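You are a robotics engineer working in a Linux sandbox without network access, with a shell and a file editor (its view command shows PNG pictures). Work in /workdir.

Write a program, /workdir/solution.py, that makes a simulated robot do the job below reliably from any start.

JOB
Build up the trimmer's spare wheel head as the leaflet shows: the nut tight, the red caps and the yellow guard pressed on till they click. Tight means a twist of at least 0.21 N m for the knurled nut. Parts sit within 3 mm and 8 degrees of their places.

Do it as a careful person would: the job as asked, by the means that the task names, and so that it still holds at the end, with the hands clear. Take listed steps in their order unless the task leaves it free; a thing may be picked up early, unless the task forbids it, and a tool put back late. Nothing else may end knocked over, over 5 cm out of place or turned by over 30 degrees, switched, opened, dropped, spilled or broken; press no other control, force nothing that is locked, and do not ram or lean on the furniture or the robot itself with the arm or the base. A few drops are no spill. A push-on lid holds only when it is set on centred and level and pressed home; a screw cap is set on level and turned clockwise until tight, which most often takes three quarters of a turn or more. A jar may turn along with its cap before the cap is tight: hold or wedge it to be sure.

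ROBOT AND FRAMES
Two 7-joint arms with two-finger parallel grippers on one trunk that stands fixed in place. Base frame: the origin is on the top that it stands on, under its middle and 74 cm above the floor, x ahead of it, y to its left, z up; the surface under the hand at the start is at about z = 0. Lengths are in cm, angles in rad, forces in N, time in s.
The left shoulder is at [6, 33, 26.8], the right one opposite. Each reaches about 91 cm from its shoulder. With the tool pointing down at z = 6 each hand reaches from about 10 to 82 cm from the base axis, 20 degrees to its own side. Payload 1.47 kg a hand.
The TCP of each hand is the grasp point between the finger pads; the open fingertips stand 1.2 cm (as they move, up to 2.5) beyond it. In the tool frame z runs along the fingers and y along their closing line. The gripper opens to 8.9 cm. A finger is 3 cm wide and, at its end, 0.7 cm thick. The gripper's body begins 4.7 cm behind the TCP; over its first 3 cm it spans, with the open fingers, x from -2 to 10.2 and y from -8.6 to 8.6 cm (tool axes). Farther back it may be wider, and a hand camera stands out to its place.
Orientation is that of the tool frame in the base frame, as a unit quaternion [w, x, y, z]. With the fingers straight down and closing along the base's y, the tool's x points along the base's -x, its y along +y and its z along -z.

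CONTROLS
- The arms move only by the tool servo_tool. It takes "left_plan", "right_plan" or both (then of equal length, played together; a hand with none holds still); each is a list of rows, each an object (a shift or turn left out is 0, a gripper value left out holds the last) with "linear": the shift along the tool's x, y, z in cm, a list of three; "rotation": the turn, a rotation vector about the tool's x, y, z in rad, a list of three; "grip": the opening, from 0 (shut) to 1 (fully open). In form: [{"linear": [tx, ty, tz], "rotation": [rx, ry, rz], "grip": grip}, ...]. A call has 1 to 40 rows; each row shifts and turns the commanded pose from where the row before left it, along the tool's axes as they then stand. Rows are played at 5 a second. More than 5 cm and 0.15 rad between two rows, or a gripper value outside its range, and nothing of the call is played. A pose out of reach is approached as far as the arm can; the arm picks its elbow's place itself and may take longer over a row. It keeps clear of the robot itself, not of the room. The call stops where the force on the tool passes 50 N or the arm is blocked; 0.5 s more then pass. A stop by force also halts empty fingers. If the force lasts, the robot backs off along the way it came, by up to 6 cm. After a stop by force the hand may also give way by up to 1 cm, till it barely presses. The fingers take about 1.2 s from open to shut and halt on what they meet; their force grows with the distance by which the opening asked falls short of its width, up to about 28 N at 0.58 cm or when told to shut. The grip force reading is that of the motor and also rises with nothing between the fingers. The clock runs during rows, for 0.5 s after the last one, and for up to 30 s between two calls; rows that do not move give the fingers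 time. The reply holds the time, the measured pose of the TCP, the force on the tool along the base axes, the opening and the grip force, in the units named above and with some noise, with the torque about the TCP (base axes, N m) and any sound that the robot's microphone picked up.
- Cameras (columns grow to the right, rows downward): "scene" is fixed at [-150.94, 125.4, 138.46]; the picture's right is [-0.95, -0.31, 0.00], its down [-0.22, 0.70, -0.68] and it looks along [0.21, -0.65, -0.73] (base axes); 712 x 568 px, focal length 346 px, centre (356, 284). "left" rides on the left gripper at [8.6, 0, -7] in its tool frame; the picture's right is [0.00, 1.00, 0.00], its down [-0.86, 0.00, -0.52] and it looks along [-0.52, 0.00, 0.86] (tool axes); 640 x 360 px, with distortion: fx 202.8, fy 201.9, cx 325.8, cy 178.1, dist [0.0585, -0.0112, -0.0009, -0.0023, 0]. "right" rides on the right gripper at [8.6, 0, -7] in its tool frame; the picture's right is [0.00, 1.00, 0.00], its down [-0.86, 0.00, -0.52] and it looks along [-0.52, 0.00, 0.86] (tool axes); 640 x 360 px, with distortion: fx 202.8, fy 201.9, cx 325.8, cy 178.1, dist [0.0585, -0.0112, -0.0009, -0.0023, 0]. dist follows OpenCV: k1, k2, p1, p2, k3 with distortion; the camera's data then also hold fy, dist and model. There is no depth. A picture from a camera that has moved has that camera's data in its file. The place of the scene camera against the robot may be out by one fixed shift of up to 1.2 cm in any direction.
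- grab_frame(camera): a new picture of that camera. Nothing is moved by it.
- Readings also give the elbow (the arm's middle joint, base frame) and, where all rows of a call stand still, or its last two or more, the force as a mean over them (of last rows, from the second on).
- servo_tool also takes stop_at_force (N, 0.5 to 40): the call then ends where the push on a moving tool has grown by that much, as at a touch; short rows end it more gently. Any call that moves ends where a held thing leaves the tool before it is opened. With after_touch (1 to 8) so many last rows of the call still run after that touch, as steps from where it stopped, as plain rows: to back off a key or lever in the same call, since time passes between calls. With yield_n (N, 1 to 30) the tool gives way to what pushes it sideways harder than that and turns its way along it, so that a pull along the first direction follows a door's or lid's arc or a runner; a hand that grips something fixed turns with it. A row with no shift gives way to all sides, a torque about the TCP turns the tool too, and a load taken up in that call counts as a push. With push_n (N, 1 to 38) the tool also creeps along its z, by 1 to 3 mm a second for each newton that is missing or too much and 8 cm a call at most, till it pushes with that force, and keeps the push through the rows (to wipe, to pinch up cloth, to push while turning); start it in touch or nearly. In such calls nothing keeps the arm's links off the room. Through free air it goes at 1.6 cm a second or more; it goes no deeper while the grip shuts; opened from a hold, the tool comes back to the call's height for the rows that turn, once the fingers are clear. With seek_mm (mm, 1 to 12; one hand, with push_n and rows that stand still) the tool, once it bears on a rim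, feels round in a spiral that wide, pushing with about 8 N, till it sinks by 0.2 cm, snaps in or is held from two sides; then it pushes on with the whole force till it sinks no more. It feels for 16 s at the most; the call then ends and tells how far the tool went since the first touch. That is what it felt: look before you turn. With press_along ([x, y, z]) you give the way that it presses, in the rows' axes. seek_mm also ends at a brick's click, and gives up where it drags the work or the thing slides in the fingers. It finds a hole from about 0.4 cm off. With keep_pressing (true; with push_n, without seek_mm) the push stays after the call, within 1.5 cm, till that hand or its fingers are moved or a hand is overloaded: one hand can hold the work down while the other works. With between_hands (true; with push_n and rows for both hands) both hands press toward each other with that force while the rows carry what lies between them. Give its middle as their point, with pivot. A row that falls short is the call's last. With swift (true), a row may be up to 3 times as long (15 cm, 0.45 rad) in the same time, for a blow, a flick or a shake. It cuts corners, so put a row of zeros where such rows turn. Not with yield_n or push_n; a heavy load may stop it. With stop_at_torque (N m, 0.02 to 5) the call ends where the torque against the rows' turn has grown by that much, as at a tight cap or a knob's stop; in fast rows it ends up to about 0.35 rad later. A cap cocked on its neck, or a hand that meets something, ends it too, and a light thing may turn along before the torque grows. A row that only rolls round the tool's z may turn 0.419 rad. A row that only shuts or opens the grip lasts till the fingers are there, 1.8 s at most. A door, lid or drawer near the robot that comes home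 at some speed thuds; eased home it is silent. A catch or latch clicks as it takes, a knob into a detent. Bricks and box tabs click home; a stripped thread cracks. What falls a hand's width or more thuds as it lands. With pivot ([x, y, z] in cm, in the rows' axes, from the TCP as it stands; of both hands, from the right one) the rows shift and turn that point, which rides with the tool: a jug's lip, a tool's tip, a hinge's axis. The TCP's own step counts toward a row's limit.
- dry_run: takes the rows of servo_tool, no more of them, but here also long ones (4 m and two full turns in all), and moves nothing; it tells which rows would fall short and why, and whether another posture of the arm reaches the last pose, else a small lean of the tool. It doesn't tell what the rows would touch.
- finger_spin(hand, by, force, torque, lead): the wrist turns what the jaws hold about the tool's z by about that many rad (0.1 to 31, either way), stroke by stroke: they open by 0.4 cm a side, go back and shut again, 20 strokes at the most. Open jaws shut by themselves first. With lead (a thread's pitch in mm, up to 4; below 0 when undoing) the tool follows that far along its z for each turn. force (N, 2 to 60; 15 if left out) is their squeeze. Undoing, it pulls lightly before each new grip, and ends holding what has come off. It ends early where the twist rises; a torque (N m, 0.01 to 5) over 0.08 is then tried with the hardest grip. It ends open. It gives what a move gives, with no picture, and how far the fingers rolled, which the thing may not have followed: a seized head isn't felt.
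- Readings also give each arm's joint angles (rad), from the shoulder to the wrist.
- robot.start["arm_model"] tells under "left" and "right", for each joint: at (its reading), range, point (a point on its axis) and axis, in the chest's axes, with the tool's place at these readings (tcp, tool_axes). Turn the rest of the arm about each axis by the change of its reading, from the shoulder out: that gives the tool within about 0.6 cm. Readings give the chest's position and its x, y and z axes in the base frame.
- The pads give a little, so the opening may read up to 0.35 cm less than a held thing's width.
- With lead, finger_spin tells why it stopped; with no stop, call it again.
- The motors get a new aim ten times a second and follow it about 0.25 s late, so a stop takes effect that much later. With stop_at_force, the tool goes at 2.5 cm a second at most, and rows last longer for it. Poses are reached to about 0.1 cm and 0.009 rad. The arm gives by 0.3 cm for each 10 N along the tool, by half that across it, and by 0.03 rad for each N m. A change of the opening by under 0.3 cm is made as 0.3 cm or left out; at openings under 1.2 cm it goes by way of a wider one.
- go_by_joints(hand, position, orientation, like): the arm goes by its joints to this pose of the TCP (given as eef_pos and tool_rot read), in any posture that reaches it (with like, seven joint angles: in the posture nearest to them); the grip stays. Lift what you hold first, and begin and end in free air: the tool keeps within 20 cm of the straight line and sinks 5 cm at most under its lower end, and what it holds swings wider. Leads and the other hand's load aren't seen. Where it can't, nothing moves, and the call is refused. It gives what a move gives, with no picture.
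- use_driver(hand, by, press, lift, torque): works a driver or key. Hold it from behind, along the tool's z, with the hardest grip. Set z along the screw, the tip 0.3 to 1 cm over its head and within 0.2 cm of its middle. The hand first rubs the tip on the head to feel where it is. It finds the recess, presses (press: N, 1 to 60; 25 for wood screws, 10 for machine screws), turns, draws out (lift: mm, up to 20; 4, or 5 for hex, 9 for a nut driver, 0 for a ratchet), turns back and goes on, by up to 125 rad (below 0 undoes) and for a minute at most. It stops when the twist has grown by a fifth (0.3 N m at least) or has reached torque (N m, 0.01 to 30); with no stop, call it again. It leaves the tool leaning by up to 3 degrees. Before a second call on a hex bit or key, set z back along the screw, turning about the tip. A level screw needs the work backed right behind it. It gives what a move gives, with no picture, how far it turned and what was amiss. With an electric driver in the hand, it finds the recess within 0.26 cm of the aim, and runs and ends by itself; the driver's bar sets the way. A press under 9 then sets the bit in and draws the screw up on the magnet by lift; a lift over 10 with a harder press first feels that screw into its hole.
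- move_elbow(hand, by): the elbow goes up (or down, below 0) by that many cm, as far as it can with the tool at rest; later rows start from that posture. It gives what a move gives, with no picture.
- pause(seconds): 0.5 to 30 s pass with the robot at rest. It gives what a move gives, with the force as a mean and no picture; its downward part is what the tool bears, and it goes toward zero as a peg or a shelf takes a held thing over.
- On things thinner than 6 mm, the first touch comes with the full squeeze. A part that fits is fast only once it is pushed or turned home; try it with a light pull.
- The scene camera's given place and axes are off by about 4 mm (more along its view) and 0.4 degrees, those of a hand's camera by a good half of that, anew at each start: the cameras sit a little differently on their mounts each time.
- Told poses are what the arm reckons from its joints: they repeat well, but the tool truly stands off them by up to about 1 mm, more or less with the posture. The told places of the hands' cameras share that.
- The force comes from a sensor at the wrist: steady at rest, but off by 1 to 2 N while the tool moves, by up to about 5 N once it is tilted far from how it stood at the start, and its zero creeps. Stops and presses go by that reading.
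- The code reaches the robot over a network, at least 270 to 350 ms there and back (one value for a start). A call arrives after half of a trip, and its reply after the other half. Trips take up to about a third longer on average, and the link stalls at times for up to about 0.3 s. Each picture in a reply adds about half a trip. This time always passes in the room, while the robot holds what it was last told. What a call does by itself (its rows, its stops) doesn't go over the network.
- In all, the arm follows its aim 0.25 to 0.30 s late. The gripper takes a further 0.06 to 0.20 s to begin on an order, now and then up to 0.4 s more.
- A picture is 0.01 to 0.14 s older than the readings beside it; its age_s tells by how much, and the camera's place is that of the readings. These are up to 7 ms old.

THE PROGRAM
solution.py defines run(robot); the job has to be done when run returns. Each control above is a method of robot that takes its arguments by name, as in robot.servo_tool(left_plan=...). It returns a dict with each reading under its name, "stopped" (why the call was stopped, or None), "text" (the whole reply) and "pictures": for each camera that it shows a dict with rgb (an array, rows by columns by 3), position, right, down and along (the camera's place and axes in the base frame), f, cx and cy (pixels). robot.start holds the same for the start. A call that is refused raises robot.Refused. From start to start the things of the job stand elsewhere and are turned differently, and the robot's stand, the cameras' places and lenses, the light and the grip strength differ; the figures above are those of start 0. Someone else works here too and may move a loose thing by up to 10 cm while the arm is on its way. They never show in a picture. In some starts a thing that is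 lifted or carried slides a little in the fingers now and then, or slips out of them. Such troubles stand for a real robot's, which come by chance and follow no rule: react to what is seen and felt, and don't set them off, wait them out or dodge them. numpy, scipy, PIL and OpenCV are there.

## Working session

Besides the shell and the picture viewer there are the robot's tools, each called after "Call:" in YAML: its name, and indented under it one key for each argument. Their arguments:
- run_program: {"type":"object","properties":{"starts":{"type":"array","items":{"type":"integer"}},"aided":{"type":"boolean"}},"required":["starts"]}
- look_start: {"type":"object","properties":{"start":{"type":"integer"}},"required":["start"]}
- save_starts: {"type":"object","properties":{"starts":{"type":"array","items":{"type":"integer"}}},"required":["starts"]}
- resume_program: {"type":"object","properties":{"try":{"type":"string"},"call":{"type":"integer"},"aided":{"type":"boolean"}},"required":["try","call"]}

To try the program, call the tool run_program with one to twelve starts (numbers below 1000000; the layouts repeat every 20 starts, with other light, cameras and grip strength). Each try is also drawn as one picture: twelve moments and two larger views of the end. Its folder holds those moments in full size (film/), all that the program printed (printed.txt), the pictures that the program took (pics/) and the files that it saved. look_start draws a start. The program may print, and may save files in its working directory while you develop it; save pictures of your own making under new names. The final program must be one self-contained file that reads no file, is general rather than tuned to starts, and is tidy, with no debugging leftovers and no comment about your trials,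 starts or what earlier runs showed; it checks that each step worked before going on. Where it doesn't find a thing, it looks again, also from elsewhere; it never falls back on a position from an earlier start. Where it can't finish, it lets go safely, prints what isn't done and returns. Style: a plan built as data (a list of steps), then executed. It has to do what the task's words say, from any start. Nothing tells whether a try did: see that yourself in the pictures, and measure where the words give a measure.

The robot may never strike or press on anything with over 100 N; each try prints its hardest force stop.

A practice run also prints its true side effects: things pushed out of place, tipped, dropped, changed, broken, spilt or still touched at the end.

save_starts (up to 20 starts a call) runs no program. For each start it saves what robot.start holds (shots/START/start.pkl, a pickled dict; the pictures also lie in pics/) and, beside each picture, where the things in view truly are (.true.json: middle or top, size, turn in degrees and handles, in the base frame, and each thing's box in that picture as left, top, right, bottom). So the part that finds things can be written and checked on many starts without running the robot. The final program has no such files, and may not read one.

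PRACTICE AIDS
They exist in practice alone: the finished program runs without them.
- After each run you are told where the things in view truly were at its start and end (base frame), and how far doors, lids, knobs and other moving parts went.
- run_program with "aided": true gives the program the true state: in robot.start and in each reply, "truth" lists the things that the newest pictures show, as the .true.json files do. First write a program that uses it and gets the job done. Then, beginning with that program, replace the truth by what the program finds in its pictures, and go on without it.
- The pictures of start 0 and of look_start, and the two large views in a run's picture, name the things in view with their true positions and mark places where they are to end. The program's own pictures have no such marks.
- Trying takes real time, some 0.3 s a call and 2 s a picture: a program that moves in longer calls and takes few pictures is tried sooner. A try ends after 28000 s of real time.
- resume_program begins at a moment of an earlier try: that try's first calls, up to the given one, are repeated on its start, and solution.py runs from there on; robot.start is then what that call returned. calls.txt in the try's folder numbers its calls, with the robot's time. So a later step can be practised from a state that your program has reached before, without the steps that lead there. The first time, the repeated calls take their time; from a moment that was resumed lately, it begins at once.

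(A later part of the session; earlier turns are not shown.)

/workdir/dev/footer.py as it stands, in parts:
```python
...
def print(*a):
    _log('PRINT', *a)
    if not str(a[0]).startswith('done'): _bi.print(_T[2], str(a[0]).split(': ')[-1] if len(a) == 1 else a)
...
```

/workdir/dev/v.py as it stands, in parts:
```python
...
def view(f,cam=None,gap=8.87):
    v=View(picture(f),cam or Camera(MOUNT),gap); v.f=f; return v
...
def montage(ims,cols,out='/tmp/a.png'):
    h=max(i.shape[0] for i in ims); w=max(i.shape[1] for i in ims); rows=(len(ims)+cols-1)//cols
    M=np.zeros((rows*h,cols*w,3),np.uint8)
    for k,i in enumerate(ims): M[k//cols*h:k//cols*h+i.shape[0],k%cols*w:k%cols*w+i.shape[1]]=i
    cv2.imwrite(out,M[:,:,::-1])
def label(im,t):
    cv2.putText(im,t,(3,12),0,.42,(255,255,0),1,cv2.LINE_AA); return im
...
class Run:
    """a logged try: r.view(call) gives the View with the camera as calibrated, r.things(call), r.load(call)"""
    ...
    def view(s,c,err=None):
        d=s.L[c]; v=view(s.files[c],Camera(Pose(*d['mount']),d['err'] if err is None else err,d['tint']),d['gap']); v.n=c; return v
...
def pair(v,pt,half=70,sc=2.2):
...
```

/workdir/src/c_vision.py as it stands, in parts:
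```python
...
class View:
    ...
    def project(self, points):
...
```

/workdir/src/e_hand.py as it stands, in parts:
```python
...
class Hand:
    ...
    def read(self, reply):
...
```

```bash
cd /workdir && sed -n 291,540p src/f_job.py; cat dev/v.py; cat dev/loc.py; cat dev/f.sh
```

```text
        hand.load = load

    def pick_up(self, thing):
        """Picks a part up with whichever hand gets at it. Returns the grasp; None if there is none."""
        for hand in sorted(self.hands, key=lambda hand: (hand.failures, length(thing.middle[:2] - hand.shoulder))):
            found, views = self.inspect(hand, thing)
            for grasp in self.grasps(hand, found) if found else []:
                if self.travel(hand, backed(grasp.pose, 5), grasp.gap, then=[grasp.pose]):
                    self.close_on(hand, found, grasp, views)
                    return grasp
        return None

    def make_room(self, thing):
        """Moves aside the nearest part that hems in this one."""
        neighbours = [other for other in self.bench.loose if other.kind.grip and .7 < length(other.middle - thing.middle) < 9]
        for other in sorted(neighbours, key=lambda other: length(other.middle - thing.middle)):
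            if self.pick_up(other):
                return self.set_down(self.at_work)
        self.bench.refute(thing)
        raise Trouble(f'the {thing.kind.name} can\'t be got at')

    def take(self, kind):
        """Returns the hand that holds a part of this kind, upright and ready to be set on."""
        thing = self.find(kind)
        for _ in range(6):
            grasp = self.pick_up(thing)
            if not grasp:
                self.make_room(thing)
            elif not grasp.ready:
                thing = self.set_down(self.at_work)
            else:
                return self.at_work
        raise Trouble(f'the {kind.name} could not be taken upright')

    def resting_poses(self, hand, pitch):
        """Poses of the tool at this pitch in which the held part stands on a free spot, each with the floor's height."""
        load, steep = hand.load, pitch < -35
        winds = sorted((90, 60, 270, 300) if steep else range(45, 345, 45), key=lambda wind: abs(wind - hand.wind(hand.pose)))
        spots = self.bench.free_spots(hand.shoulder, hand.pose.p, load.kind.shape.radius)
        for spot, wind in product(islice((spot for spot in spots if spot[0] > 21 or not steep), 120), winds):
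            pose = tool_pose((0, 0, 0), heading(spot[:2] - hand.shoulder) + wind, pitch)
            part = Thing(load.kind, pose @ load.pose)
            pose = pose.shifted(spot - [*part.middle[:2], part.foot])
            awkward = part.pose.tilt > 48 and abs(wrap(heading(part.pose.R[:, 2]) - hand.bearing(pose))) > 125
            footprint = (pose @ load.pose)(with_margin(load.kind).corners)
            if hand.suits(pose) and not awkward and self.bench.is_free(outline_of(footprint), .5) and self.room(pose, hand.gap, spot[2]) == 0:
                yield pose, spot[2]

    def set_down(self, hand):
        """Stands the held part on a free spot, tipped as far as the arm can, and returns it."""
        steepest = steepest_rest(hand.load, hand.gap, hand.rest_pitch)
        for pitch in (steepest, .85 * steepest, 0):
            for pose, floor in islice(self.resting_poses(hand, pitch), 0, 48, 3):
                if self.travel(hand, pose.raised(4), then=[pose]) and hand.wrist_at(pose)[2] > 8.5:
                    hand.move(pose.raised(1.2), 1.)
                    if hand.feel_to(pose.raised(-.6), .15):
                        return self.let_go(hand, floor)
                    hand.move(pose.raised(4), 1.)
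        raise Trouble(f'there is no place to set the {hand.load.kind.name} down')

    def let_go(self, hand, floor):
        part = hand.release(.8)
        if part.pose.tilt < 48:
            part.pose = level(*part.pose.p[:2], floor, part.pose.yaw)
        self.bench.loose.append(part)
        hand.move(hand.pose.raised(5), 1.)
        return part

    # ------------------------------------------------------------ setting a part on

    def placings(self, hand, step):
        """Ways to set the held part on, the best first: its seat as turned, the height to let go at, the fingers' slack."""
        load, choices = hand.load, []
        for yaw in range(0, 360, 15) if load.kind.round else [0]:
            seat = step.seat @ level(0, 0, 0, yaw)
            pose = self.bench.casting.pose @ seat @ load.pose.inverse()
            for drop in np.arange(0, max(step.depth - .4, .1), .1) if hand.suits(pose) else []:
                room = self.room(pose.raised(drop), load.kind.grip.width, DECK)
                if room is not None:
                    cost = 3 * drop + .4 * room + abs(hand.wind(pose) - hand.wind(hand.pose)) / 400 + abs(hand.wind(pose) - 180) / 300
                    choices.append((cost, seat, drop, min(ROOM[room][0], .4)))
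                    break
        return [choice[1:] for choice in sorted(choices, key=lambda choice: choice[0])]

    def check_hold(self, hand):
        """Looks at the held part over the casting, and corrects the places of both."""
        view, bench, expected = hand.look(), self.bench, hand.held
        reaches = (6, 4, 2.5, 1.5, 1.5)
        held, support = refit([view], expected, [.1, .03, .03, .01, .05, .01], reaches, axes=hand.pose.R)
        shift = held.middle - expected.middle
        hand.load.pose = hand.load.pose.shifted(shift @ hand.pose.R)
        if support < .25 or not Pose(held.middle, held.pose.R).near(Pose(expected.middle, expected.pose.R), .3, 6):
            raise Trouble(f'the {held.kind.name} slid in the fingers')
        casting, support = refit([view], bench.casting, [.3, .3, .1, .001, .001, .004], reaches, [held, *bench.fitted])
        if support < .3:
            self.set_down(hand)
            self.find_casting(hand)
            raise Trouble('the casting was not where it had been seen')
        bench.casting = casting

    def set_on(self, hand, step):
        """Lowers the held part onto its pins and lets go, unless it has yet to be screwed on."""
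        def tool(height):
            return self.bench.casting.pose @ seat.raised(height) @ hand.load.pose.inverse()

        def is_on():
            return hand.pose.p[2] < tool(drop).p[2] + min((step.depth - drop) / 2, .5)

        hover = HOVER - step.seat.p[2]
        for seat, drop, slack in self.placings(hand, step):
            if self.travel(hand, tool(hover + 2), then=[tool(drop)]):
                break
        else:
            raise OutOfReach(f'there is no room for the {hand.name} hand to set the {step.kind.name} on')
        hand.clicked = False
        for _ in range(3):
            hand.go(tool(hover + .3), 1.)
            self.check_hold(hand)
            hand.settle(tool(hover))
            hand.feel_to(tool(drop or -.15))
            if step.kind is NUT:
                if hand.stands_over(tool(0), .18):
                    return
            else:
                if not is_on():
                    hand.servo([{}] * 3, push_n=10, seek_mm=4, press_along=(-UP @ hand.pose.R).tolist())
                if is_on():
                    self.bench.loose.append(hand.release(slack))
                    return
            hand.go(hand.pose.raised(tool(hover + .3).p[2] - hand.pose.p[2]), .3)
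        raise Trouble(f'the {step.kind.name} did not go on')

    def check_seat(self, hand, step):
        """Lifts the hand and looks, from other sides too if need be, whether the part sits at its place."""
        bench = self.bench
        expected = Thing(step.kind, bench.casting.pose @ step.seat)
        height, lean = (.6, 15) if step.kind is SHIELD else (.25, 6)        # the shield tips till a wheel weighs on it
        hand.go(hand.pose.raised(CLEAR - hand.pose.p[2]), 1.)
        hand.set_gap(FULL_GAP)
        for view in chain([hand.look()], islice(self.views_of(hand, expected), 2)):
            seen, support = refit([view], expected, [.02, .02, .3, .02, .02, .01], (6, 4, 2.5, 1.5), [bench.casting, *bench.fitted])
            if support > .3 and view.fill(seen) > .3 and -.4 < seen.pose.p[2] - step.seat.p[2] < height and seen.pose.tilt < lean:
                return
        raise Trouble(f'the {step.kind.name} does not sit at its place')

    def press_home(self, hand, step):
        """Presses on the part with the shut fingertips, ever harder, till it clicks."""
        top = (self.bench.casting.pose @ step.seat)((*step.kind.grip.tips[:2], step.kind.shape.corners[:, 2].max()))
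        pose = backed(tool_pose(top, attitude(hand.pose)[0]), fingertip(0))
        hand.go(hand.pose.raised(pose.p[2] + 1.6 - hand.pose.p[2]), 1.)
        hand.set_gap(0)
        hand.go(pose.raised(1))
        if hand.feel_to(pose.raised(-.5)):
            for force in (20, 30, 38):
                if not hand.clicked:
                    hand.servo([{}] * 5, push_n=force)
            if not hand.clicked:
                hand.move(hand.pose.raised(-2), .1, stop_at_force=40)
        hand.go(hand.pose.raised(3), 1.)
        if not hand.clicked:
            raise Trouble(f'the {step.kind.name} did not click')

    def screw_tight(self, hand, step):
        """Spins the held nut down till the twist has risen to well over the one asked for."""
        self.bench.loose.append(hand.held)
        for _ in range(6):
            if 'rose to the torque' in hand.spin(20, torque=.3, lead=1.):
                return self.check_seat(hand, step)
            if hand.gap < NUT.grip.width:
                break
        hand.set_gap(NUT.grip.width + 1.6)
        raise Trouble(f'the {step.kind.name} did not come tight')

    # ------------------------------------------------------------ whole steps

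    def empty_hand(self):
        """Lifts the hand at work, and sets down what it holds."""
        hand = self.at_work
        hand.move(hand.pose.raised(np.clip(CLEAR - hand.pose.p[2], 0, 4)), 1.)
        if hand.load:
            self.set_down(hand)

    def do(self, step):
        for hand in self.hands:
            hand.failures = 0
        for attempt in range(12):
            try:
                if attempt:
                    self.empty_hand()
                hand = self.take(step.kind)
                self.set_on(hand, step)
                step.finish(self, hand, step)
                self.bench.mount(step.kind, step.seat)
                return
            except Trouble as trouble:
                print(f'{step.what}: {trouble}')
                self.at_work.failures += isinstance(trouble, OutOfReach)
                if isinstance(trouble, Dropped):
                    self.bench.expect_fallen(trouble.part)
        raise Trouble('the step failed too often')

    def leave(self):
        """Lets go of what is held and takes the hands clear."""
        def lower_and_open():
            hand = self.at_work
            if hand.load:
                hand.feel_to(hand.pose.raised(-hand.held.foot - .5), .4)
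                self.let_go(hand, hand.held.foot)

        for action in (self.empty_hand, lower_and_open, self.park):
            try:
                action()
            except (Trouble, self.robot.Refused) as trouble:
                print(f'on leaving: {trouble}')


PLAN = [
    Step('bush on the left spindle', BUSH, level(*LEFT_SPINDLE, DECK), 2.67, Fitter.check_seat),
    Step('bush on the right spindle', BUSH, level(*RIGHT_SPINDLE, DECK), 2.67, Fitter.check_seat),
    Step('dust shield over the bushes, lip at the back', SHIELD, level(.75, -.272, 5.), 1.6, Fitter.check_seat),
    Step('feed wheel on the left bush', FEED_WHEEL, level(*LEFT_SPINDLE, 5.25), 1.3, Fitter.check_seat),
    Step('pinch wheel on the right bush', PINCH_WHEEL, level(*RIGHT_SPINDLE, 5.25), 1.3, Fitter.check_seat),
    Step('red cap pressed on the left spindle', CAP, level(*LEFT_SPINDLE, 6.6), .67, Fitter.press_home),
    Step('red cap pressed on the right spindle', CAP, level(*RIGHT_SPINDLE, 6.6), .67, Fitter.press_home),
    Step('edge guide on stud and dowel, point to the wheels', GUIDE, level(-4.66, -.57, DECK), 1.17, Fitter.check_seat),
    Step('knurled nut tight on the stud', NUT, level(*STUD, 6.2), 0, Fitter.screw_tight),
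    Step('yellow guard pressed on the rear pins', GUARD, level(3.17, 0, DECK), .92, Fitter.press_home),
]


def run(robot):
    fitter, todo = Fitter(robot), list(PLAN)
    try:
        fitter.survey()
        while todo:
            fitter.do(todo[0])
            print('done:', todo.pop(0).what)
    except (Trouble, robot.Refused) as trouble:
        print(f'stopped: {trouble}')
        print('not done:', '; '.join(step.what for step in todo))
    fitter.leave()
import json,glob,sys,os
import numpy as np, cv2
np.set_printoptions(precision=3,suppress=True,linewidth=200)
for _f in sorted(glob.glob('/workdir/src/[a-d]_*.py')): exec(compile(open(_f).read(),_f,'exec'))
def pics(run,start): return [f for f in sorted(glob.glob(f'/workdir/runs/{run:03d}_start{start}/pics/*.png'),key=lambda f:int(f.split('/')[-1].split('_')[0])) if '/000_' not in f]
def picture(f):
    d=json.load(open(f[:-4]+'.json')); d['rgb']=cv2.imread(f)[:,:,::-1].copy(); return d
_t=np.radians(31.1)
MOUNT=Pose((8.6,0,-7),[[0,-np.cos(_t),-np.sin(_t)],[1,0,0],[0,-np.sin(_t),np.cos(_t)]])
def view(f,cam=None,gap=8.87):
    v=View(picture(f),cam or Camera(MOUNT),gap); v.f=f; return v
def truthpose(t): return level(t['centre'][0],t['centre'][1],t['foot_top_z'][0],t['yaw']+90)
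def overlay(v,items,sc=4,pad=14,gamma=.7,size=None,others=()):
    os_=[Outline(v,s,p,others) for s,p in items]; px=np.vstack([o.pixels for o in os_]+[v.project(p(s.middle))[None] for s,p in items])
    lo=np.floor(px.min(0)-pad).astype(int); hi=np.ceil(px.max(0)+pad).astype(int)
    if size: sc=size/max(hi-lo)
    M=np.array([[-sc,0,sc*hi[0]],[0,-sc,sc*hi[1]]],float)
    im=cv2.warpAffine((255*(picture(v.f)['rgb']/255)**gamma).astype(np.uint8),M,tuple(((hi-lo)*sc).astype(int)),flags=cv2.INTER_CUBIC)
    for o in os_:
        for q in o.pixels:
            cv2.circle(im,tuple(np.round((hi-q)*sc*8).astype(int)),6,(255,0,255),-1,cv2.LINE_AA,3)
    return im
def montage(ims,cols,out='/tmp/a.png'):
    h=max(i.shape[0] for i in ims); w=max(i.shape[1] for i in ims); rows=(len(ims)+cols-1)//cols
    M=np.zeros((rows*h,cols*w,3),np.uint8)
    for k,i in enumerate(ims): M[k//cols*h:k//cols*h+i.shape[0],k%cols*w:k%cols*w+i.shape[1]]=i
    cv2.imwrite(out,M[:,:,::-1])
def label(im,t):
    cv2.putText(im,t,(3,12),0,.42,(255,255,0),1,cv2.LINE_AA); return im
import pickle,re
_KN={k.name:k for k in PARTS+[BLOCK,BOARD,CASTING,LEAFLET]}
class Run:
    """a logged try: r.view(call) gives the View with the camera as calibrated, r.things(call), r.load(call)"""
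    def __init__(s,run,start):
        s.dir=f'/workdir/runs/{run:03d}_start{start}'; s.T,s.L=pickle.load(open(s.dir+'/dev.pkl','rb')); s.calls=sorted(s.L)
        s.files=dict(zip(s.calls,pics(run,start))); s.log=open(s.dir+'/log.txt').read().split('\n')
    def view(s,c,err=None):
        d=s.L[c]; v=view(s.files[c],Camera(Pose(*d['mount']),d['err'] if err is None else err,d['tint']),d['gap']); v.n=c; return v
    def things(s,c): return [Thing(_KN[n],Pose(p,R)) for n,p,R,f in s.L[c]['things']]
    def fitted(s,c): return [Thing(_KN[n],Pose(p,R)) for n,p,R,f in s.L[c]['things'] if f]
    def load(s,c): l=s.L[c]['load']; return l and Thing(_KN[l[0]],Pose(l[1],l[2]))
    def truth(s,c): return [t for t in s.T if t[0]<=c][-1]
    def at(s,word): return [int(l[1:4]) for l in s.log if word in l]
def seg(v):
    pal=np.array([(120,170,120),(0,120,0),(80,90,140),(200,200,200),(255,0,0),(0,0,255),(255,230,0),(200,140,90),(255,0,255),(0,0,0)],np.uint8)
    return pal[v.colour]
def pair(v,pt,half=70,sc=2.2):
    c=v.project(np.array(pt,float)[None])[0].astype(int); im=(255*(picture(v.f)['rgb']/255)**.7).astype(np.uint8)
    out=[]
    for a in (im,seg(v)):
        a=cv2.copyMakeBorder(a,300,300,300,300,cv2.BORDER_CONSTANT); x,y=np.clip(c,-200,[840,560])+300
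        out.append(cv2.resize(a[y-half:y+half,x-half:x+half][::-1,::-1],None,fx=sc,fy=sc,interpolation=cv2.INTER_CUBIC))
    label(out[0],str(getattr(v,'n','')))
    return out
# locate() on the logged inspections of a run:  loc.py run start
exec(open('/workdir/dev/v.py').read())
import time
def bench_at(r,c):
    B=Bench(); ths=r.things(c); fit_=r.fitted(c)
    for t,(n,p,R,f) in zip(ths,r.L[c]['things']):
        if t.kind is CASTING: B.casting=t
        elif t.kind is LEAFLET: B.leaflet=t
        elif t.kind is BOARD: B.boards.append(t)
        elif f: B.mounted.append(Thing(t.kind,B.casting.pose.inverse()@t.pose))
        else: t.score=.5; B.loose.append(t)
    return B
TN={'feed wheel':'spare feed wheel','pinch wheel':'spare pinch wheel'}
if __name__=='__main__':
  r=Run(int(sys.argv[1]),int(sys.argv[2]))
  for i,l in enumerate(r.log):
    m=re.search(r'> inspect \[(\w+) <([a-z ]+) \[([-\d. ]+)\]',l)
    if m:
        c0=int(l[1:4]); cs=[c for c in r.calls if c>c0][:2]; B=bench_at(r,cs[0]); vs=[r.view(c) for c in cs]
        exp=Thing(_KN[m[2]],Pose([float(x) for x in m[3].split()])); t0=time.time()
        f=B.locate(vs,exp); tr=min([t for t in r.truth(cs[1])[6] if t[0]==TN.get(m[2],m[2])],key=lambda t:length(np.array(t[1])-exp.middle))
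        print(cs,m[2],f and f'{(f.corners.min(0)+f.corners.max(0))/2-tr[1]} y{f.pose.yaw:.0f} t{f.pose.tilt:.1f} s{f.score:.2f}',tr[1:],f'{time.time()-t0:.1f}s')
# f.sh run start a b [width] : log lines without notes and looks
awk -F'[][ ]+' -v a=$3 -v b=$4 '$2>=a && $2<=b' /workdir/runs/$(printf %03d $1)_start$2/log.txt | grep -v -E " look$| note |^\[.*< [a-z_]+ None" | sed -E 's/^\[ *([0-9]+) +[0-9.]+\] +/\1 /; s/ +/ /g; s/the commanded pose[^"]*//; s/approached as far as the arm can//; s/\(1 is at the shoulder\)//' | cut -c1-${5:-210}
```

```bash
cd /workdir && cat > /tmp/t.py <<'E'
exec(open('/workdir/dev/v.py').read())
r=Run(24,127)
ims=[]
for c in (188,191,255,258):
    v=r.view(c); ims+=pair(v,(30.1,-10.5,1.4),half=55,sc=2.2)
montage(ims,4)
E
python /tmp/t.py
```

```text
(no output)
```

View /tmp/a.png

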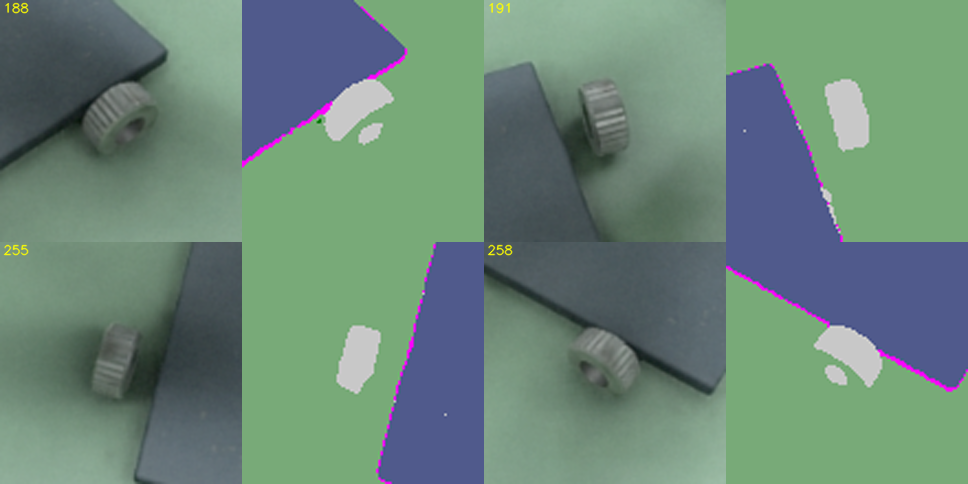

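```bash
cd /workdir && cat > /tmp/t.py <<'E'
exec(open('/workdir/dev/v.py').read())
r=Run(24,127)
ims=[]
for c in (188,191,255,258):
    v=r.view(c); 
    logs = np.log(cv2.GaussianBlur(v.image, (0, 0), .7) + 4)
    tint = logs[..., [0, 2]] - logs[..., [1]]-r.L[c]['tint']
    cc=v.project(np.array([[30.1,-10.5,1.4]]))[0].astype(int)
    for k,arr in enumerate([tint[...,0],tint[...,1]]):
        a=arr[cc[1]-40:cc[1]+40,cc[0]-40:cc[0]+40][::-1,::-1]
        im=cv2.applyColorMap(np.clip((a+.1)/.4*255,0,255).astype(np.uint8),cv2.COLORMAP_TURBO)[:,:,::-1]
        ims.append(label(cv2.resize(im,None,fx=3,fy=3,interpolation=cv2.INTER_NEAREST).copy(),f'{c} {k}'))
    if c==258:
        np.set_printoptions(precision=2,linewidth=250)
        print((100*tint[cc[1]-18:cc[1]+18:2,cc[0]-18:cc[0]+18:2,0]).round().astype(int)[::-1,::-1])
        print((100*tint[cc[1]-18:cc[1]+18:2,cc[0]-18:cc[0]+18:2,1]).round().astype(int)[::-1,::-1])
montage(ims,4)
E
python /tmp/t.py
```

```text
[[ 2  2  0  1  7 13 14 12 12 10 10 10 10 10 11 11 10 10]
 [ 1  0  1  8 18 21 22 21 20 16 13 12 11 11 11 11 10 10]
 [ 2  3  8 17 21 22 23 23 22 21 18 15 11 12 13 12 11 11]
 [ 3  8 16 21 22 22 23 23 23 22 21 20 17 12 12 12 12 12]
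 [ 7 14 19 21 22 23 23 24 23 22 22 21 21 19 12 10 10 12]
 [ 7 12 16 18 21 23 23 24 22 22 22 21 22 21 19  7  4 11]
 [ 4  6  8 11 15 18 21 22 23 22 20 21 20 19 21 17 -1  4]
 [ 3  5  6  8  9 11 15 18 22 22 22 20 19 20 19 20  8 -5]
 [ 2  4  5  7  9 10  8 12 18 20 21 20 21 19 19 19 12  2]
 [ 2  3  6 10 16 13 12  9 11 16 19 21 20 20 20 19 13  4]
 [ 1  0  4 10 20 23 22 17  9 10 15 19 21 21 19 17 12  4]
 [ 0  0  1  6 17 24 24 21 13  7  9 15 19 19 18 15  9  3]
 [-1 -1 -1  2 10 19 21 21 16  9  5  8 14 18 17 11  5  2]
 [ 0 -1 -1  0  4  8 12 15 13  8  5  4 11 16 13  6  3  2]
 [-1 -1 -2  0  0  1  3  7  7  5  4  3  7 11  7  3  2  2]
 [-1 -1 -1  0  0  0 -1  1  2  3  2  1  4  5  3  2  2  2]
 [-1  0  0  0 -1  0  0  0  1  1  0 -1  0  2  2  2  2  2]
 [ 0  0  0  0  0  0  0  0 -1 -1  0  1  2  1  3  2  2  2]]
[[ 1  3  3  6 16 20 20 23 25 27 28 29 28 28 29 28 28 29]
 [ 0  0  2  8 15 18 18 18 19 21 25 28 29 29 30 28 29 29]
 [ 1  2  6 13 16 17 17 17 17 18 20 22 25 27 29 29 29 28]
 [ 2  5 12 16 17 18 19 18 17 17 18 19 21 25 27 28 29 28]
 [ 4  9 13 15 16 18 18 18 18 17 17 18 19 20 25 28 28 29]
 [ 3  7 10 12 14 17 17 18 16 16 16 18 18 17 18 22 26 29]
 [ 0  1  3  5  9 13 16 17 15 16 16 17 16 16 17 16 19 25]
 [ 0  0  0  1  3  6 10 14 15 15 15 15 15 16 15 15 14 14]
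 [ 1  0  0  0  3  4  4  7 10 12 13 14 16 15 15 15 12  7]
 [ 1  0  1  3 10  9  7  3  4  9 11 14 15 15 15 14 10  5]
 [ 0 -1  0  5 15 17 15 10  3  4  9 12 15 16 15 12  8  3]
 [ 0  0 -1  3 12 18 18 16  8  2  3 10 14 15 14 11  6  3]
 [ 0  0  0  1  6 13 16 17 12  3 -1  4 10 13 12  8  4  2]
 [ 1  1  0 -1  0  4  8 11  8  1 -1 -1  6 10  8  4  2  2]
 [ 0  0  0 -1 -1  0  1  4  2 -1 -2 -2  2  6  5  3  2  2]
 [ 0 -1  0  0  0  0  0  0  0 -1 -3 -4  0  2  2  2  1  1]
 [ 0  0  0  1  0  0  0  0  1  1 -1 -3 -1  2  2  1  1  1]
 [ 0  1  1  1  0  1  1  0  1  1  2  1  1  2  2  2  2  1]]
```

View /tmp/a.png

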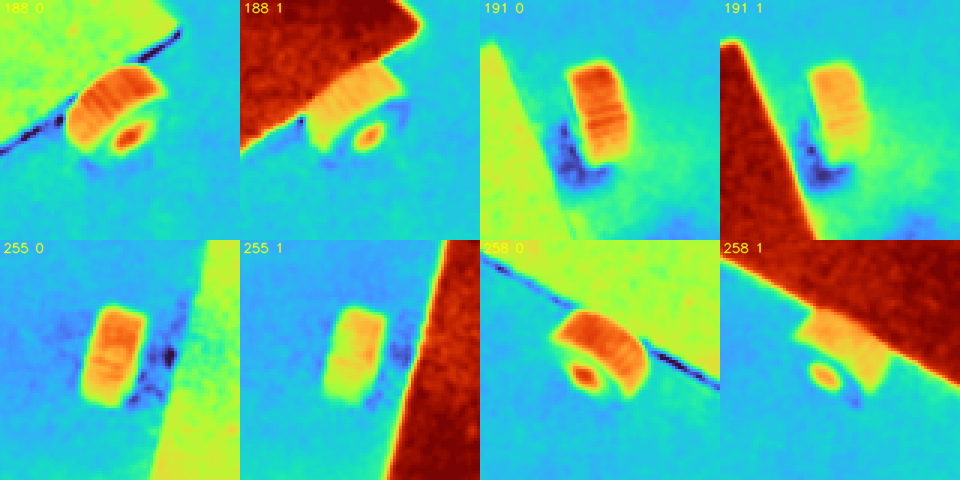

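```bash
cd /workdir && bash dev/f.sh 24 121 325 372 200; echo ......; bash dev/f.sh 24 121 452 500 200 | grep -v servo; echo; bash dev/f.sh 24 121 575 720 200 | grep -v servo
```

```text
325 r servo 5 {'push_n': 20} T([33.17 -4.97 10.6 ] y-90.2 l[-0.4 0.1]) F [-5.5, -6.0, 19.3] gap 0.0 j [ 1.8 -0.1 -1.1 -0.7] ['heard: snap', ('M', [-0.13, 0.08, -0.01])]
326 r servo 3 T([33.04 -5.13 12.87] y-90.0 l[-0.3 0.2]) F [-0.2, -0.8, -0.1] gap 0.0 j [ 1.8 -0.2 -1. -0.6] 
327 r servo 1 T([33.19 -4.96 13.67] y-90.0 l[-0.3 0.2]) F [-0.5, -0.7, -0.5] gap 0.0 j [ 1.8 -0.2 -1. -0.6] 
327 PRINT done: red cap pressed on the right spindle
327 > do [edge guide on stud and do]
327 > inspect [left <edge guide [30.675 31.727 0.9 ] y178.5 t0.0 s0.76>]
329 r servo 10 T([ 28.72 -47.88 24.09] y-90.2 l[ 0.2 -0.1]) F [-0.2, -0.3, 0.1] gap 0.0 j [ 0.8 -1.4 -0.8 -1.2] 
330 r servo 1 T([ 29.06 -47.95 23.98] y-90.2 l[ 0.2 -0.3]) F [-0.1, -0.8, -0.3] gap 0.0 j [ 0.8 -1.4 -0.8 -1.2] 
332 l servo 8 T([30.72 31.73 9.6 ] y35.9 l[ 0.1 -0.1]) F [0.1, 0.5, -0.2] gap 3.31 j [ 0.8 -0.8 -0.9 -1.9] 
333 l servo 1 T([30.71 31.75 9.65] y36.0 l[-0.1 -0.2]) F [0.1, 0.5, -0.2] gap 8.87 j [ 0.8 -0.8 -0.9 -1.9] 
336 l servo 10 T([30.74 31.77 9.75] y107.8 l[ 0.2 -0.3]) F [0.0, 0.5, 0.0] gap 8.87 j [ 0.6 -0.7 -0.6 -0.8] 
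337 < inspect [<edge guide [30.641 31.712 0.926] y178.3 t0.7 s0.52> [v334 v337]] cpu2.0 
339 l servo 10 T([31.12 31.58 8.82] y178.5 l[-0.5 0.1]) F [0.3, 0.4, -0.2] gap 4.23 j [ 0.4 -0.6 -0.4 0.2] 
339 > close_on [left <edge guide [30.641 31.712 0.926] y178.3 t0.7 s0.52> G(T([31.14 31.66 3.84] y178.3 l[-0.7 0.1]) gap4.2 sd0True c1.6) [v334 v337]]
340 l servo 1 T([31.13 31.65 6.92] y178.4 l[-0.9 -0. ]) F [0.2, 0.5, 0.0] gap 4.23 j [ 0.4 -0.5 -0.4 0.2] 
341 l servo 8 {'stop_at_force': 4} T([31.14 31.64 3.78] y177.9 l[-0.5 0.4]) F [0.2, 0.7, 0.0] gap 4.23 j [ 0.4 -0.3 -0.4 0.2] 
342 refit close_on <edge guide [30.622 31.738 0.929] y178.3 t0.7 s0.52> d [-0.02 0.025 0.003] [-0. -0. 0.] sup0.05 fill [0.34]
342 PRINT edge guide on stud and dowel, point to the wheels: the edge guide was not between the fingers
342 > empty_hand []
343 l servo 4 T([31.1 31.66 7.73] y177.9 l[-0.5 0.4]) F [0.0, 0.4, -0.4] gap 4.23 j [ 0.3 -0.5 -0.4 0.2] 
343 > inspect [left <edge guide [30.641 31.712 0.926] y178.3 t0.7 s0.52>]
345 l servo 5 T([30.69 31.73 9.77] y143.8 l[-0. -0.3]) F [0.1, 0.4, -0.1] gap 4.23 j [ 0.5 -0.6 -0.5 -0.3] 
346 l servo 1 T([30.7 31.73 9.77] y143.9 l[-0. -0.3]) F [0.2, 0.4, -0.2] gap 8.87 j [ 0.5 -0.6 -0.5 -0.3] 
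349 l servo 10 T([30.64 31.66 9.72] y71.9 l[-0.1 -0.1]) F [0.3, 0.4, -0.1] gap 8.87 j [ 0.7 -0.7 -0.7 -1.4] 
350 < inspect [<edge guide [30.645 32.135 0.809] y178.5 t0.6 s0.43> [v347 v350]] cpu1.6 
352 l servo 15 T([31.19 32.1 8.69] y178.7 l[-0.1 -0.6]) F [0.4, 0.5, -0.1] gap 4.23 j [ 0.3 -0.5 -0.4 0.2] 
352 > close_on [left <edge guide [30.645 32.135 0.809] y178.5 t0.6 s0.43> G(T([31.17 32.11 3.72] y178.5 l[-0.3 -0.5]) gap4.2 sd0True c4.8) [v347 v350]]
353 l servo 1 T([31.18 32.08 6.77] y178.7 l[-0.1 -0.7]) F [0.4, 0.6, -0.1] gap 4.23 j [ 0.3 -0.5 -0.4 0.2] 
354 l servo 8 {'stop_at_force': 4} T([31.16 32.05 3.66] y178.3 l[-0.6 -0.7]) F [0.2, 0.6, -0.2] gap 4.23 j [ 0.4 -0.3 -0.4 0.2] 
355 refit close_on <edge guide [30.613 32.146 0.808] y178.4 t0.6 s0.43> d [-0.031 0.01 -0.001] [-0. 0. -0.1] sup0.16 fill [0.38]
355 PRINT edge guide on stud and dowel, point to the wheels: the edge guide was not between the fingers
355 > empty_hand []
356 l servo 4 T([31.16 32.17 7.68] y178.4 l[-0.5 -0.4]) F [0.1, 0.8, -0.3] gap 4.23 j [ 0.4 -0.5 -0.4 0.2] 
358 l servo 12 T([31.07 -7.12 23.94] y89.9 l[ 0. -0.2]) F [0.3, 0.6, -0.1] gap 4.23 j [ 1.1 0. -0. -0.6] 
359 l servo 1 T([31.07 -7.13 23.93] y90.0 l[-0.1 -0.1]) F [0.1, 0.7, -0.1] gap 8.87 j [ 1.1 0. -0. -0.6] 
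360 > inspect [left <edge guide [30.676 31.633 0.9 ] y177.5 t0.0 s0.82>]
362 l servo 10 T([30.7 31.6 9.72] y144.0 l[ 0.1 -0.1]) F [0.3, 0.8, -0.3] gap 8.87 j [ 0.4 -0.6 -0.5 -0.3] 
365 l servo 10 T([30.59 31.65 9.66] y-144.3 l[-0.3 0.1]) F [0.2, 0.8, -0.4] gap 8.87 j [ 0.2 -0.6 -0.2 0.8] 
366 < inspect [<edge guide [30.075 32.643 0.896] y178.5 t0.7 s0.38> [v363 v366]] cpu1.6 
368 l servo 6 T([30.62 32.7 8.87] y178.7 l[ 0.6 -0.2]) F [0.2, 0.4, -0.1] gap 4.21 j [ 0.3 -0.6 -0.4 0.2] 
368 > close_on [left <edge guide [30.075 32.643 0.896] y178.5 t0.7 s0.38> G(T([30.59 32.66 3.8 ] y178.5 l[ 0.6 -0.3]) gap4.2 sd0True c7.5) [v363 v366]]
369 l servo 1 T([30.6 32.67 6.79] y178.9 l[ 0.6 -0.2]) F [0.1, 0.7, -0.3] gap 4.21 j [ 0.3 -0.5 -0.4 0.2] 
370 l servo 8 {'stop_at_force': 4} T([30.59 32.68 3.82] y178.3 l[ 0.6 -0.2]) F [0.3, 0.5, -0.2] gap 4.21 j [ 0.3 -0.3 -0.4 0.2] 
371 refit close_on <edge guide [30.001 32.652 0.906] y178.5 t0.7 s0.38> d [-0.074 0.009 0.01 ] [-0. 0. -0.] sup0.07 fill [0.66]
371 PRINT edge guide on stud and dowel, point to the wheels: the edge guide was not between the fingers
371 > empty_hand []
372 l servo 4 T([30.64 32.71 7.83] y178.4 l[0.6 0. ]) F [0.1, 0.6, -0.3] gap 4.21 j [ 0.3 -0.5 -0.4 0.2] 
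......
456 > inspect [left <edge guide [30.665 31.612 0.9 ] y177.7 t0.0 s0.78>]
462 < inspect [<edge guide [30.085 32.629 0.89 ] y178.4 t0.6 s0.17> [v459 v462]] cpu1.7 
464 > close_on [left <edge guide [30.085 32.629 0.89 ] y178.4 t0.6 s0.17> G(T([29.29 32.66 3.64] y178.4 l[0. 0.]) gap4.2 sd0False c15.0) [v459 v462]]
467 refit close_on <edge guide [30.018 32.423 0.92 ] y178.6 t0.6 s0.17> d [-0.067 -0.206 0.03 ] [ 0. -0. 0.2] sup0.28 fill [0.77]
467 refit close_on <edge guide [30.068 32.616 0.847] y178.3 t0.6 s0.17> d [-0.017 -0.012 -0.042] [-0. -0. -0.1] sup0.30 fill [0.85, 0.98, 0.77]
469 > set_down [left]
475 < set_down <edge guide [30.148 41.972 0. ] y-159.5 t0.0 s1.00> cpu0.4 
475 > inspect [left <edge guide [30.148 41.972 0. ] y-159.5 t0.0 s1.00>]
482 < inspect [<edge guide [29.432 42.324 0.002] y-158.9 t0.5 s0.57> [v479 v482]] cpu1.7 
484 > close_on [left <edge guide [29.432 42.324 0.002] y-158.9 t0.5 s0.57> G(T([29.88 42.49 2.92] y-158.9 l[-0.1 0.5]) gap4.2 sd0True c1.7) [v479 v482]]
487 refit close_on <edge guide [29.326 42.225 0.007] y-159.2 t0.5 s0.57> d [-0.105 -0.099 0.005] [ 0. -0. -0.3] sup0.26 fill [0.86]
487 refit close_on <edge guide [29.427 42.341 0.048] y-159.0 t0.5 s0.57> d [-0.005 0.017 0.046] [ 0.1 -0. -0.1] sup0.34 fill [0.86, 0.96, 0.86]
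489 > set_on [left edge guide on stud and do]
492 > check_hold [left]
493 refit check_hold <edge guide [28.503 -3.597 8.065] y0.1 t6.3 s1.00> d [-0.022 -0.004 -0.011] [ 0. -6. -0.] sup0.24 fill [0.77]
493 PRINT edge guide on stud and dowel, point to the wheels: the edge guide slid in the fingers
493 > empty_hand []
494 > set_down [left]
500 < set_down <edge guide [14.067 -4.092 0. ] y57.6 t0.0 s1.00> cpu0.3 
500 > inspect [right <edge guide [14.067 -4.092 0. ] y57.6 t0.0 s1.00>]

576 refit check_seat <knurled nut [27.265 -3.615 6.196] y-0.1 t1.0 s1.00> d [ 0.006 -0.012 -0.009] [0.9 0.2 0. ] sup0.57 fill [0.81]
576 PRINT done: knurled nut tight on the stud
576 > do [yellow guard pressed on t]
576 > inspect [left <finger guard [35.709 29.971 0.9 ] y-175.1 t0.0 s0.74>]
585 < inspect [<finger guard [36.041 29.364 1.019] y-175.5 t14.7 s0.52> [v582 v585]] cpu3.9 
587 > close_on [left <finger guard [36.041 29.364 1.019] y-175.5 t14.7 s0.52> G(T([35.84 28.98 5.89] y-175.5 l[ -4.4 -14. ]) gap7.2 sd0True c1.7) [v582 v585]]
590 refit close_on <finger guard [36.042 29.436 1.016] y-175.2 t14.7 s0.52> d [ 0.001 0.072 -0.003] [-0. -0. 0.3] sup0.20 fill [0.73]
590 PRINT yellow guard pressed on the rear pins: the finger guard was not between the fingers
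590 > empty_hand []
591 > inspect [left <finger guard [36.041 29.364 1.019] y-175.5 t14.7 s0.52>]
598 < inspect [<finger guard [35.99 30.24 0.794] y-175.5 t0.4 s0.49> [v595 v598]] cpu3.9 
600 > close_on [left <finger guard [35.99 30.24 0.794] y-175.5 t0.4 s0.49> G(T([34.62 30.14 5.48] y-175.5 l[ 0.1 -0.3]) gap7.2 sd0True c1.7) [v595 v598]]
603 refit close_on <finger guard [36.027 30.159 0.869] y-175.9 t0.4 s0.49> d [ 0.037 -0.081 0.075] [-0. 0. -0.4] sup0.14 fill [0.91]
603 PRINT yellow guard pressed on the rear pins: the finger guard was not between the fingers
603 > empty_hand []
608 > inspect [left <finger guard [37.062 29.459 0.9 ] y-175.6 t0.0 s0.74>]
614 < inspect [<finger guard [36.474 30.444 0.942] y-175.2 t0.6 s0.36> [v611 v614]] cpu3.8 
616 > close_on [left <finger guard [36.474 30.444 0.942] y-175.2 t0.6 s0.36> G(T([35.05 30.29 5.61] y-175.2 l[-0.5 0.4]) gap7.2 sd0True c4.5) [v611 v614]]
619 refit close_on <finger guard [36.707 30.284 0.939] y-175.2 t0.6 s0.36> d [ 0.233 -0.16 -0.003] [ 0. -0. 0.] sup0.35 fill [1.0]
619 refit close_on <finger guard [36.482 30.446 0.948] y-175.3 t0.7 s0.36> d [0.009 0.002 0.005] [ 0. -0. -0.] sup0.28 fill [0.89, 1.0, 0.95]
621 > set_on [left yellow guard pressed on t]
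624 > check_hold [left]
625 refit check_hold <finger guard [36.293 -2.958 8.131] y0.1 t1.6 s1.00> d [ 0.01 0.007 -0.001] [ 0.1 -1.4 0. ] sup0.04 fill [0.91]
625 PRINT yellow guard pressed on the rear pins: the finger guard slid in the fingers
625 > empty_hand []
626 > set_down [left]
634 < set_down <finger guard [13.998 5.95 0. ] y-28.4 t0.0 s1.00> cpu0.4 
634 > inspect [left <finger guard [13.998 5.95 0. ] y-28.4 t0.0 s1.00>]
641 < inspect [<finger guard [13.832 5.312 -0.019] y-28.9 t0.9 s0.54> [v638 v641]] cpu3.6 
643 > close_on [left <finger guard [13.832 5.312 -0.019] y-28.9 t0.9 s0.54> G(T([15.03 4.57 4.66] y151.1 l[-0.9 -0. ]) gap7.2 sd0True c1.2) [v638 v641]]
646 refit close_on <finger guard [14.047 5.348 0.04 ] y-29.7 t0.9 s0.54> d [0.215 0.036 0.059] [-0. 0. -0.8] sup0.34 fill [0.81]
646 refit close_on <finger guard [13.844 5.318 -0.058] y-29.0 t0.7 s0.54> d [ 0.012 0.006 -0.039] [-0.1 0.1 -0.1] sup0.32 fill [0.87, 0.99, 0.8]
648 > set_on [left yellow guard pressed on t]
653 > check_hold [left]
654 refit check_hold <finger guard [36.405 -3.063 8.191] y-0.7 t0.3 s1.00> d [ 0.154 0.008 -0.13 ] [ 0.1 -0.1 0.5] sup0.44 fill [0.97]
654 refit check_hold <head casting [32.826 -2.468 0.013] y0.1 t0.1 s1.00> d [-0.249 0.565 0.003] [ 0. -0. 0.1] sup0.44 fill [0.33]
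660 > check_hold [left]
661 refit check_hold <finger guard [35.943 -2.469 8.086] y-0.3 t0.6 s1.00> d [ 0.002 0.015 -0.027] [-0. -0.7 0.3] sup0.50 fill [0.98]
661 refit check_hold <head casting [32.834 -2.446 0.02 ] y-0.1 t0.1 s1.00> d [0.007 0.022 0.007] [ 0. -0. -0.1] sup0.43 fill [0.32]
666 > check_hold [left]
667 refit check_hold <finger guard [35.969 -2.438 8.146] y-0.6 t0.6 s1.00> d [-0.057 0.008 0.005] [-0.1 -0.9 0.2] sup0.52 fill [0.98]
667 refit check_hold <head casting [32.836 -2.444 0.013] y-0.1 t0.1 s1.00> d [ 0.002 0.002 -0.007] [ 0. -0. 0.] sup0.44 fill [0.32]
672 PRINT yellow guard pressed on the rear pins: the finger guard did not go on
672 > empty_hand []
673 > set_down [left]
681 < set_down <finger guard [ 14.036 -12.06 0. ] y-35.0 t0.0 s1.00> cpu0.4 
681 > inspect [right <finger guard [ 14.036 -12.06 0. ] y-35.0 t0.0 s1.00>]
689 < inspect [<finger guard [ 13.795 -11.869 0.017] y-35.0 t0.3 s0.78> [v686 v689]] cpu4.4 
691 > close_on [right <finger guard [ 13.795 -11.869 0.017] y-35.0 t0.3 s0.78> G(T([ 14.95 -12.69 4.69] y145.0 l[-0.2 -0.2]) gap7.2 sd0True c1.5) [v686 v689]]
694 refit close_on <finger guard [ 13.778 -11.891 0.039] y-35.2 t0.3 s0.78> d [-0.017 -0.022 0.022] [ 0. 0. -0.2] sup0.40 fill [0.98]
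694 refit close_on <finger guard [ 13.778 -11.882 0.034] y-35.2 t0.2 s0.78> d [-0.017 -0.013 0.018] [-0.1 0. -0.2] sup0.53 fill [0.98, 0.99, 0.98]
696 > set_on [right yellow guard pressed on t]
701 > check_hold [right]
702 refit check_hold <finger guard [36.163 -2.498 8.139] y-0.1 t2.7 s1.00> d [ 0.08 0.014 -0.053] [ 0.2 2.5 -0.2] sup0.56 fill [0.99]
702 refit check_hold <head casting [32.933 -2.94 -0.199] y-0.1 t0.1 s1.00> d [ 0.097 -0.496 -0.212] [ 0. 0. -0.1] sup0.42 fill [0.36]
706 > press_home [right yellow guard pressed on t]
714 PRINT done: yellow guard pressed on the rear pins
714 > empty_hand []
```

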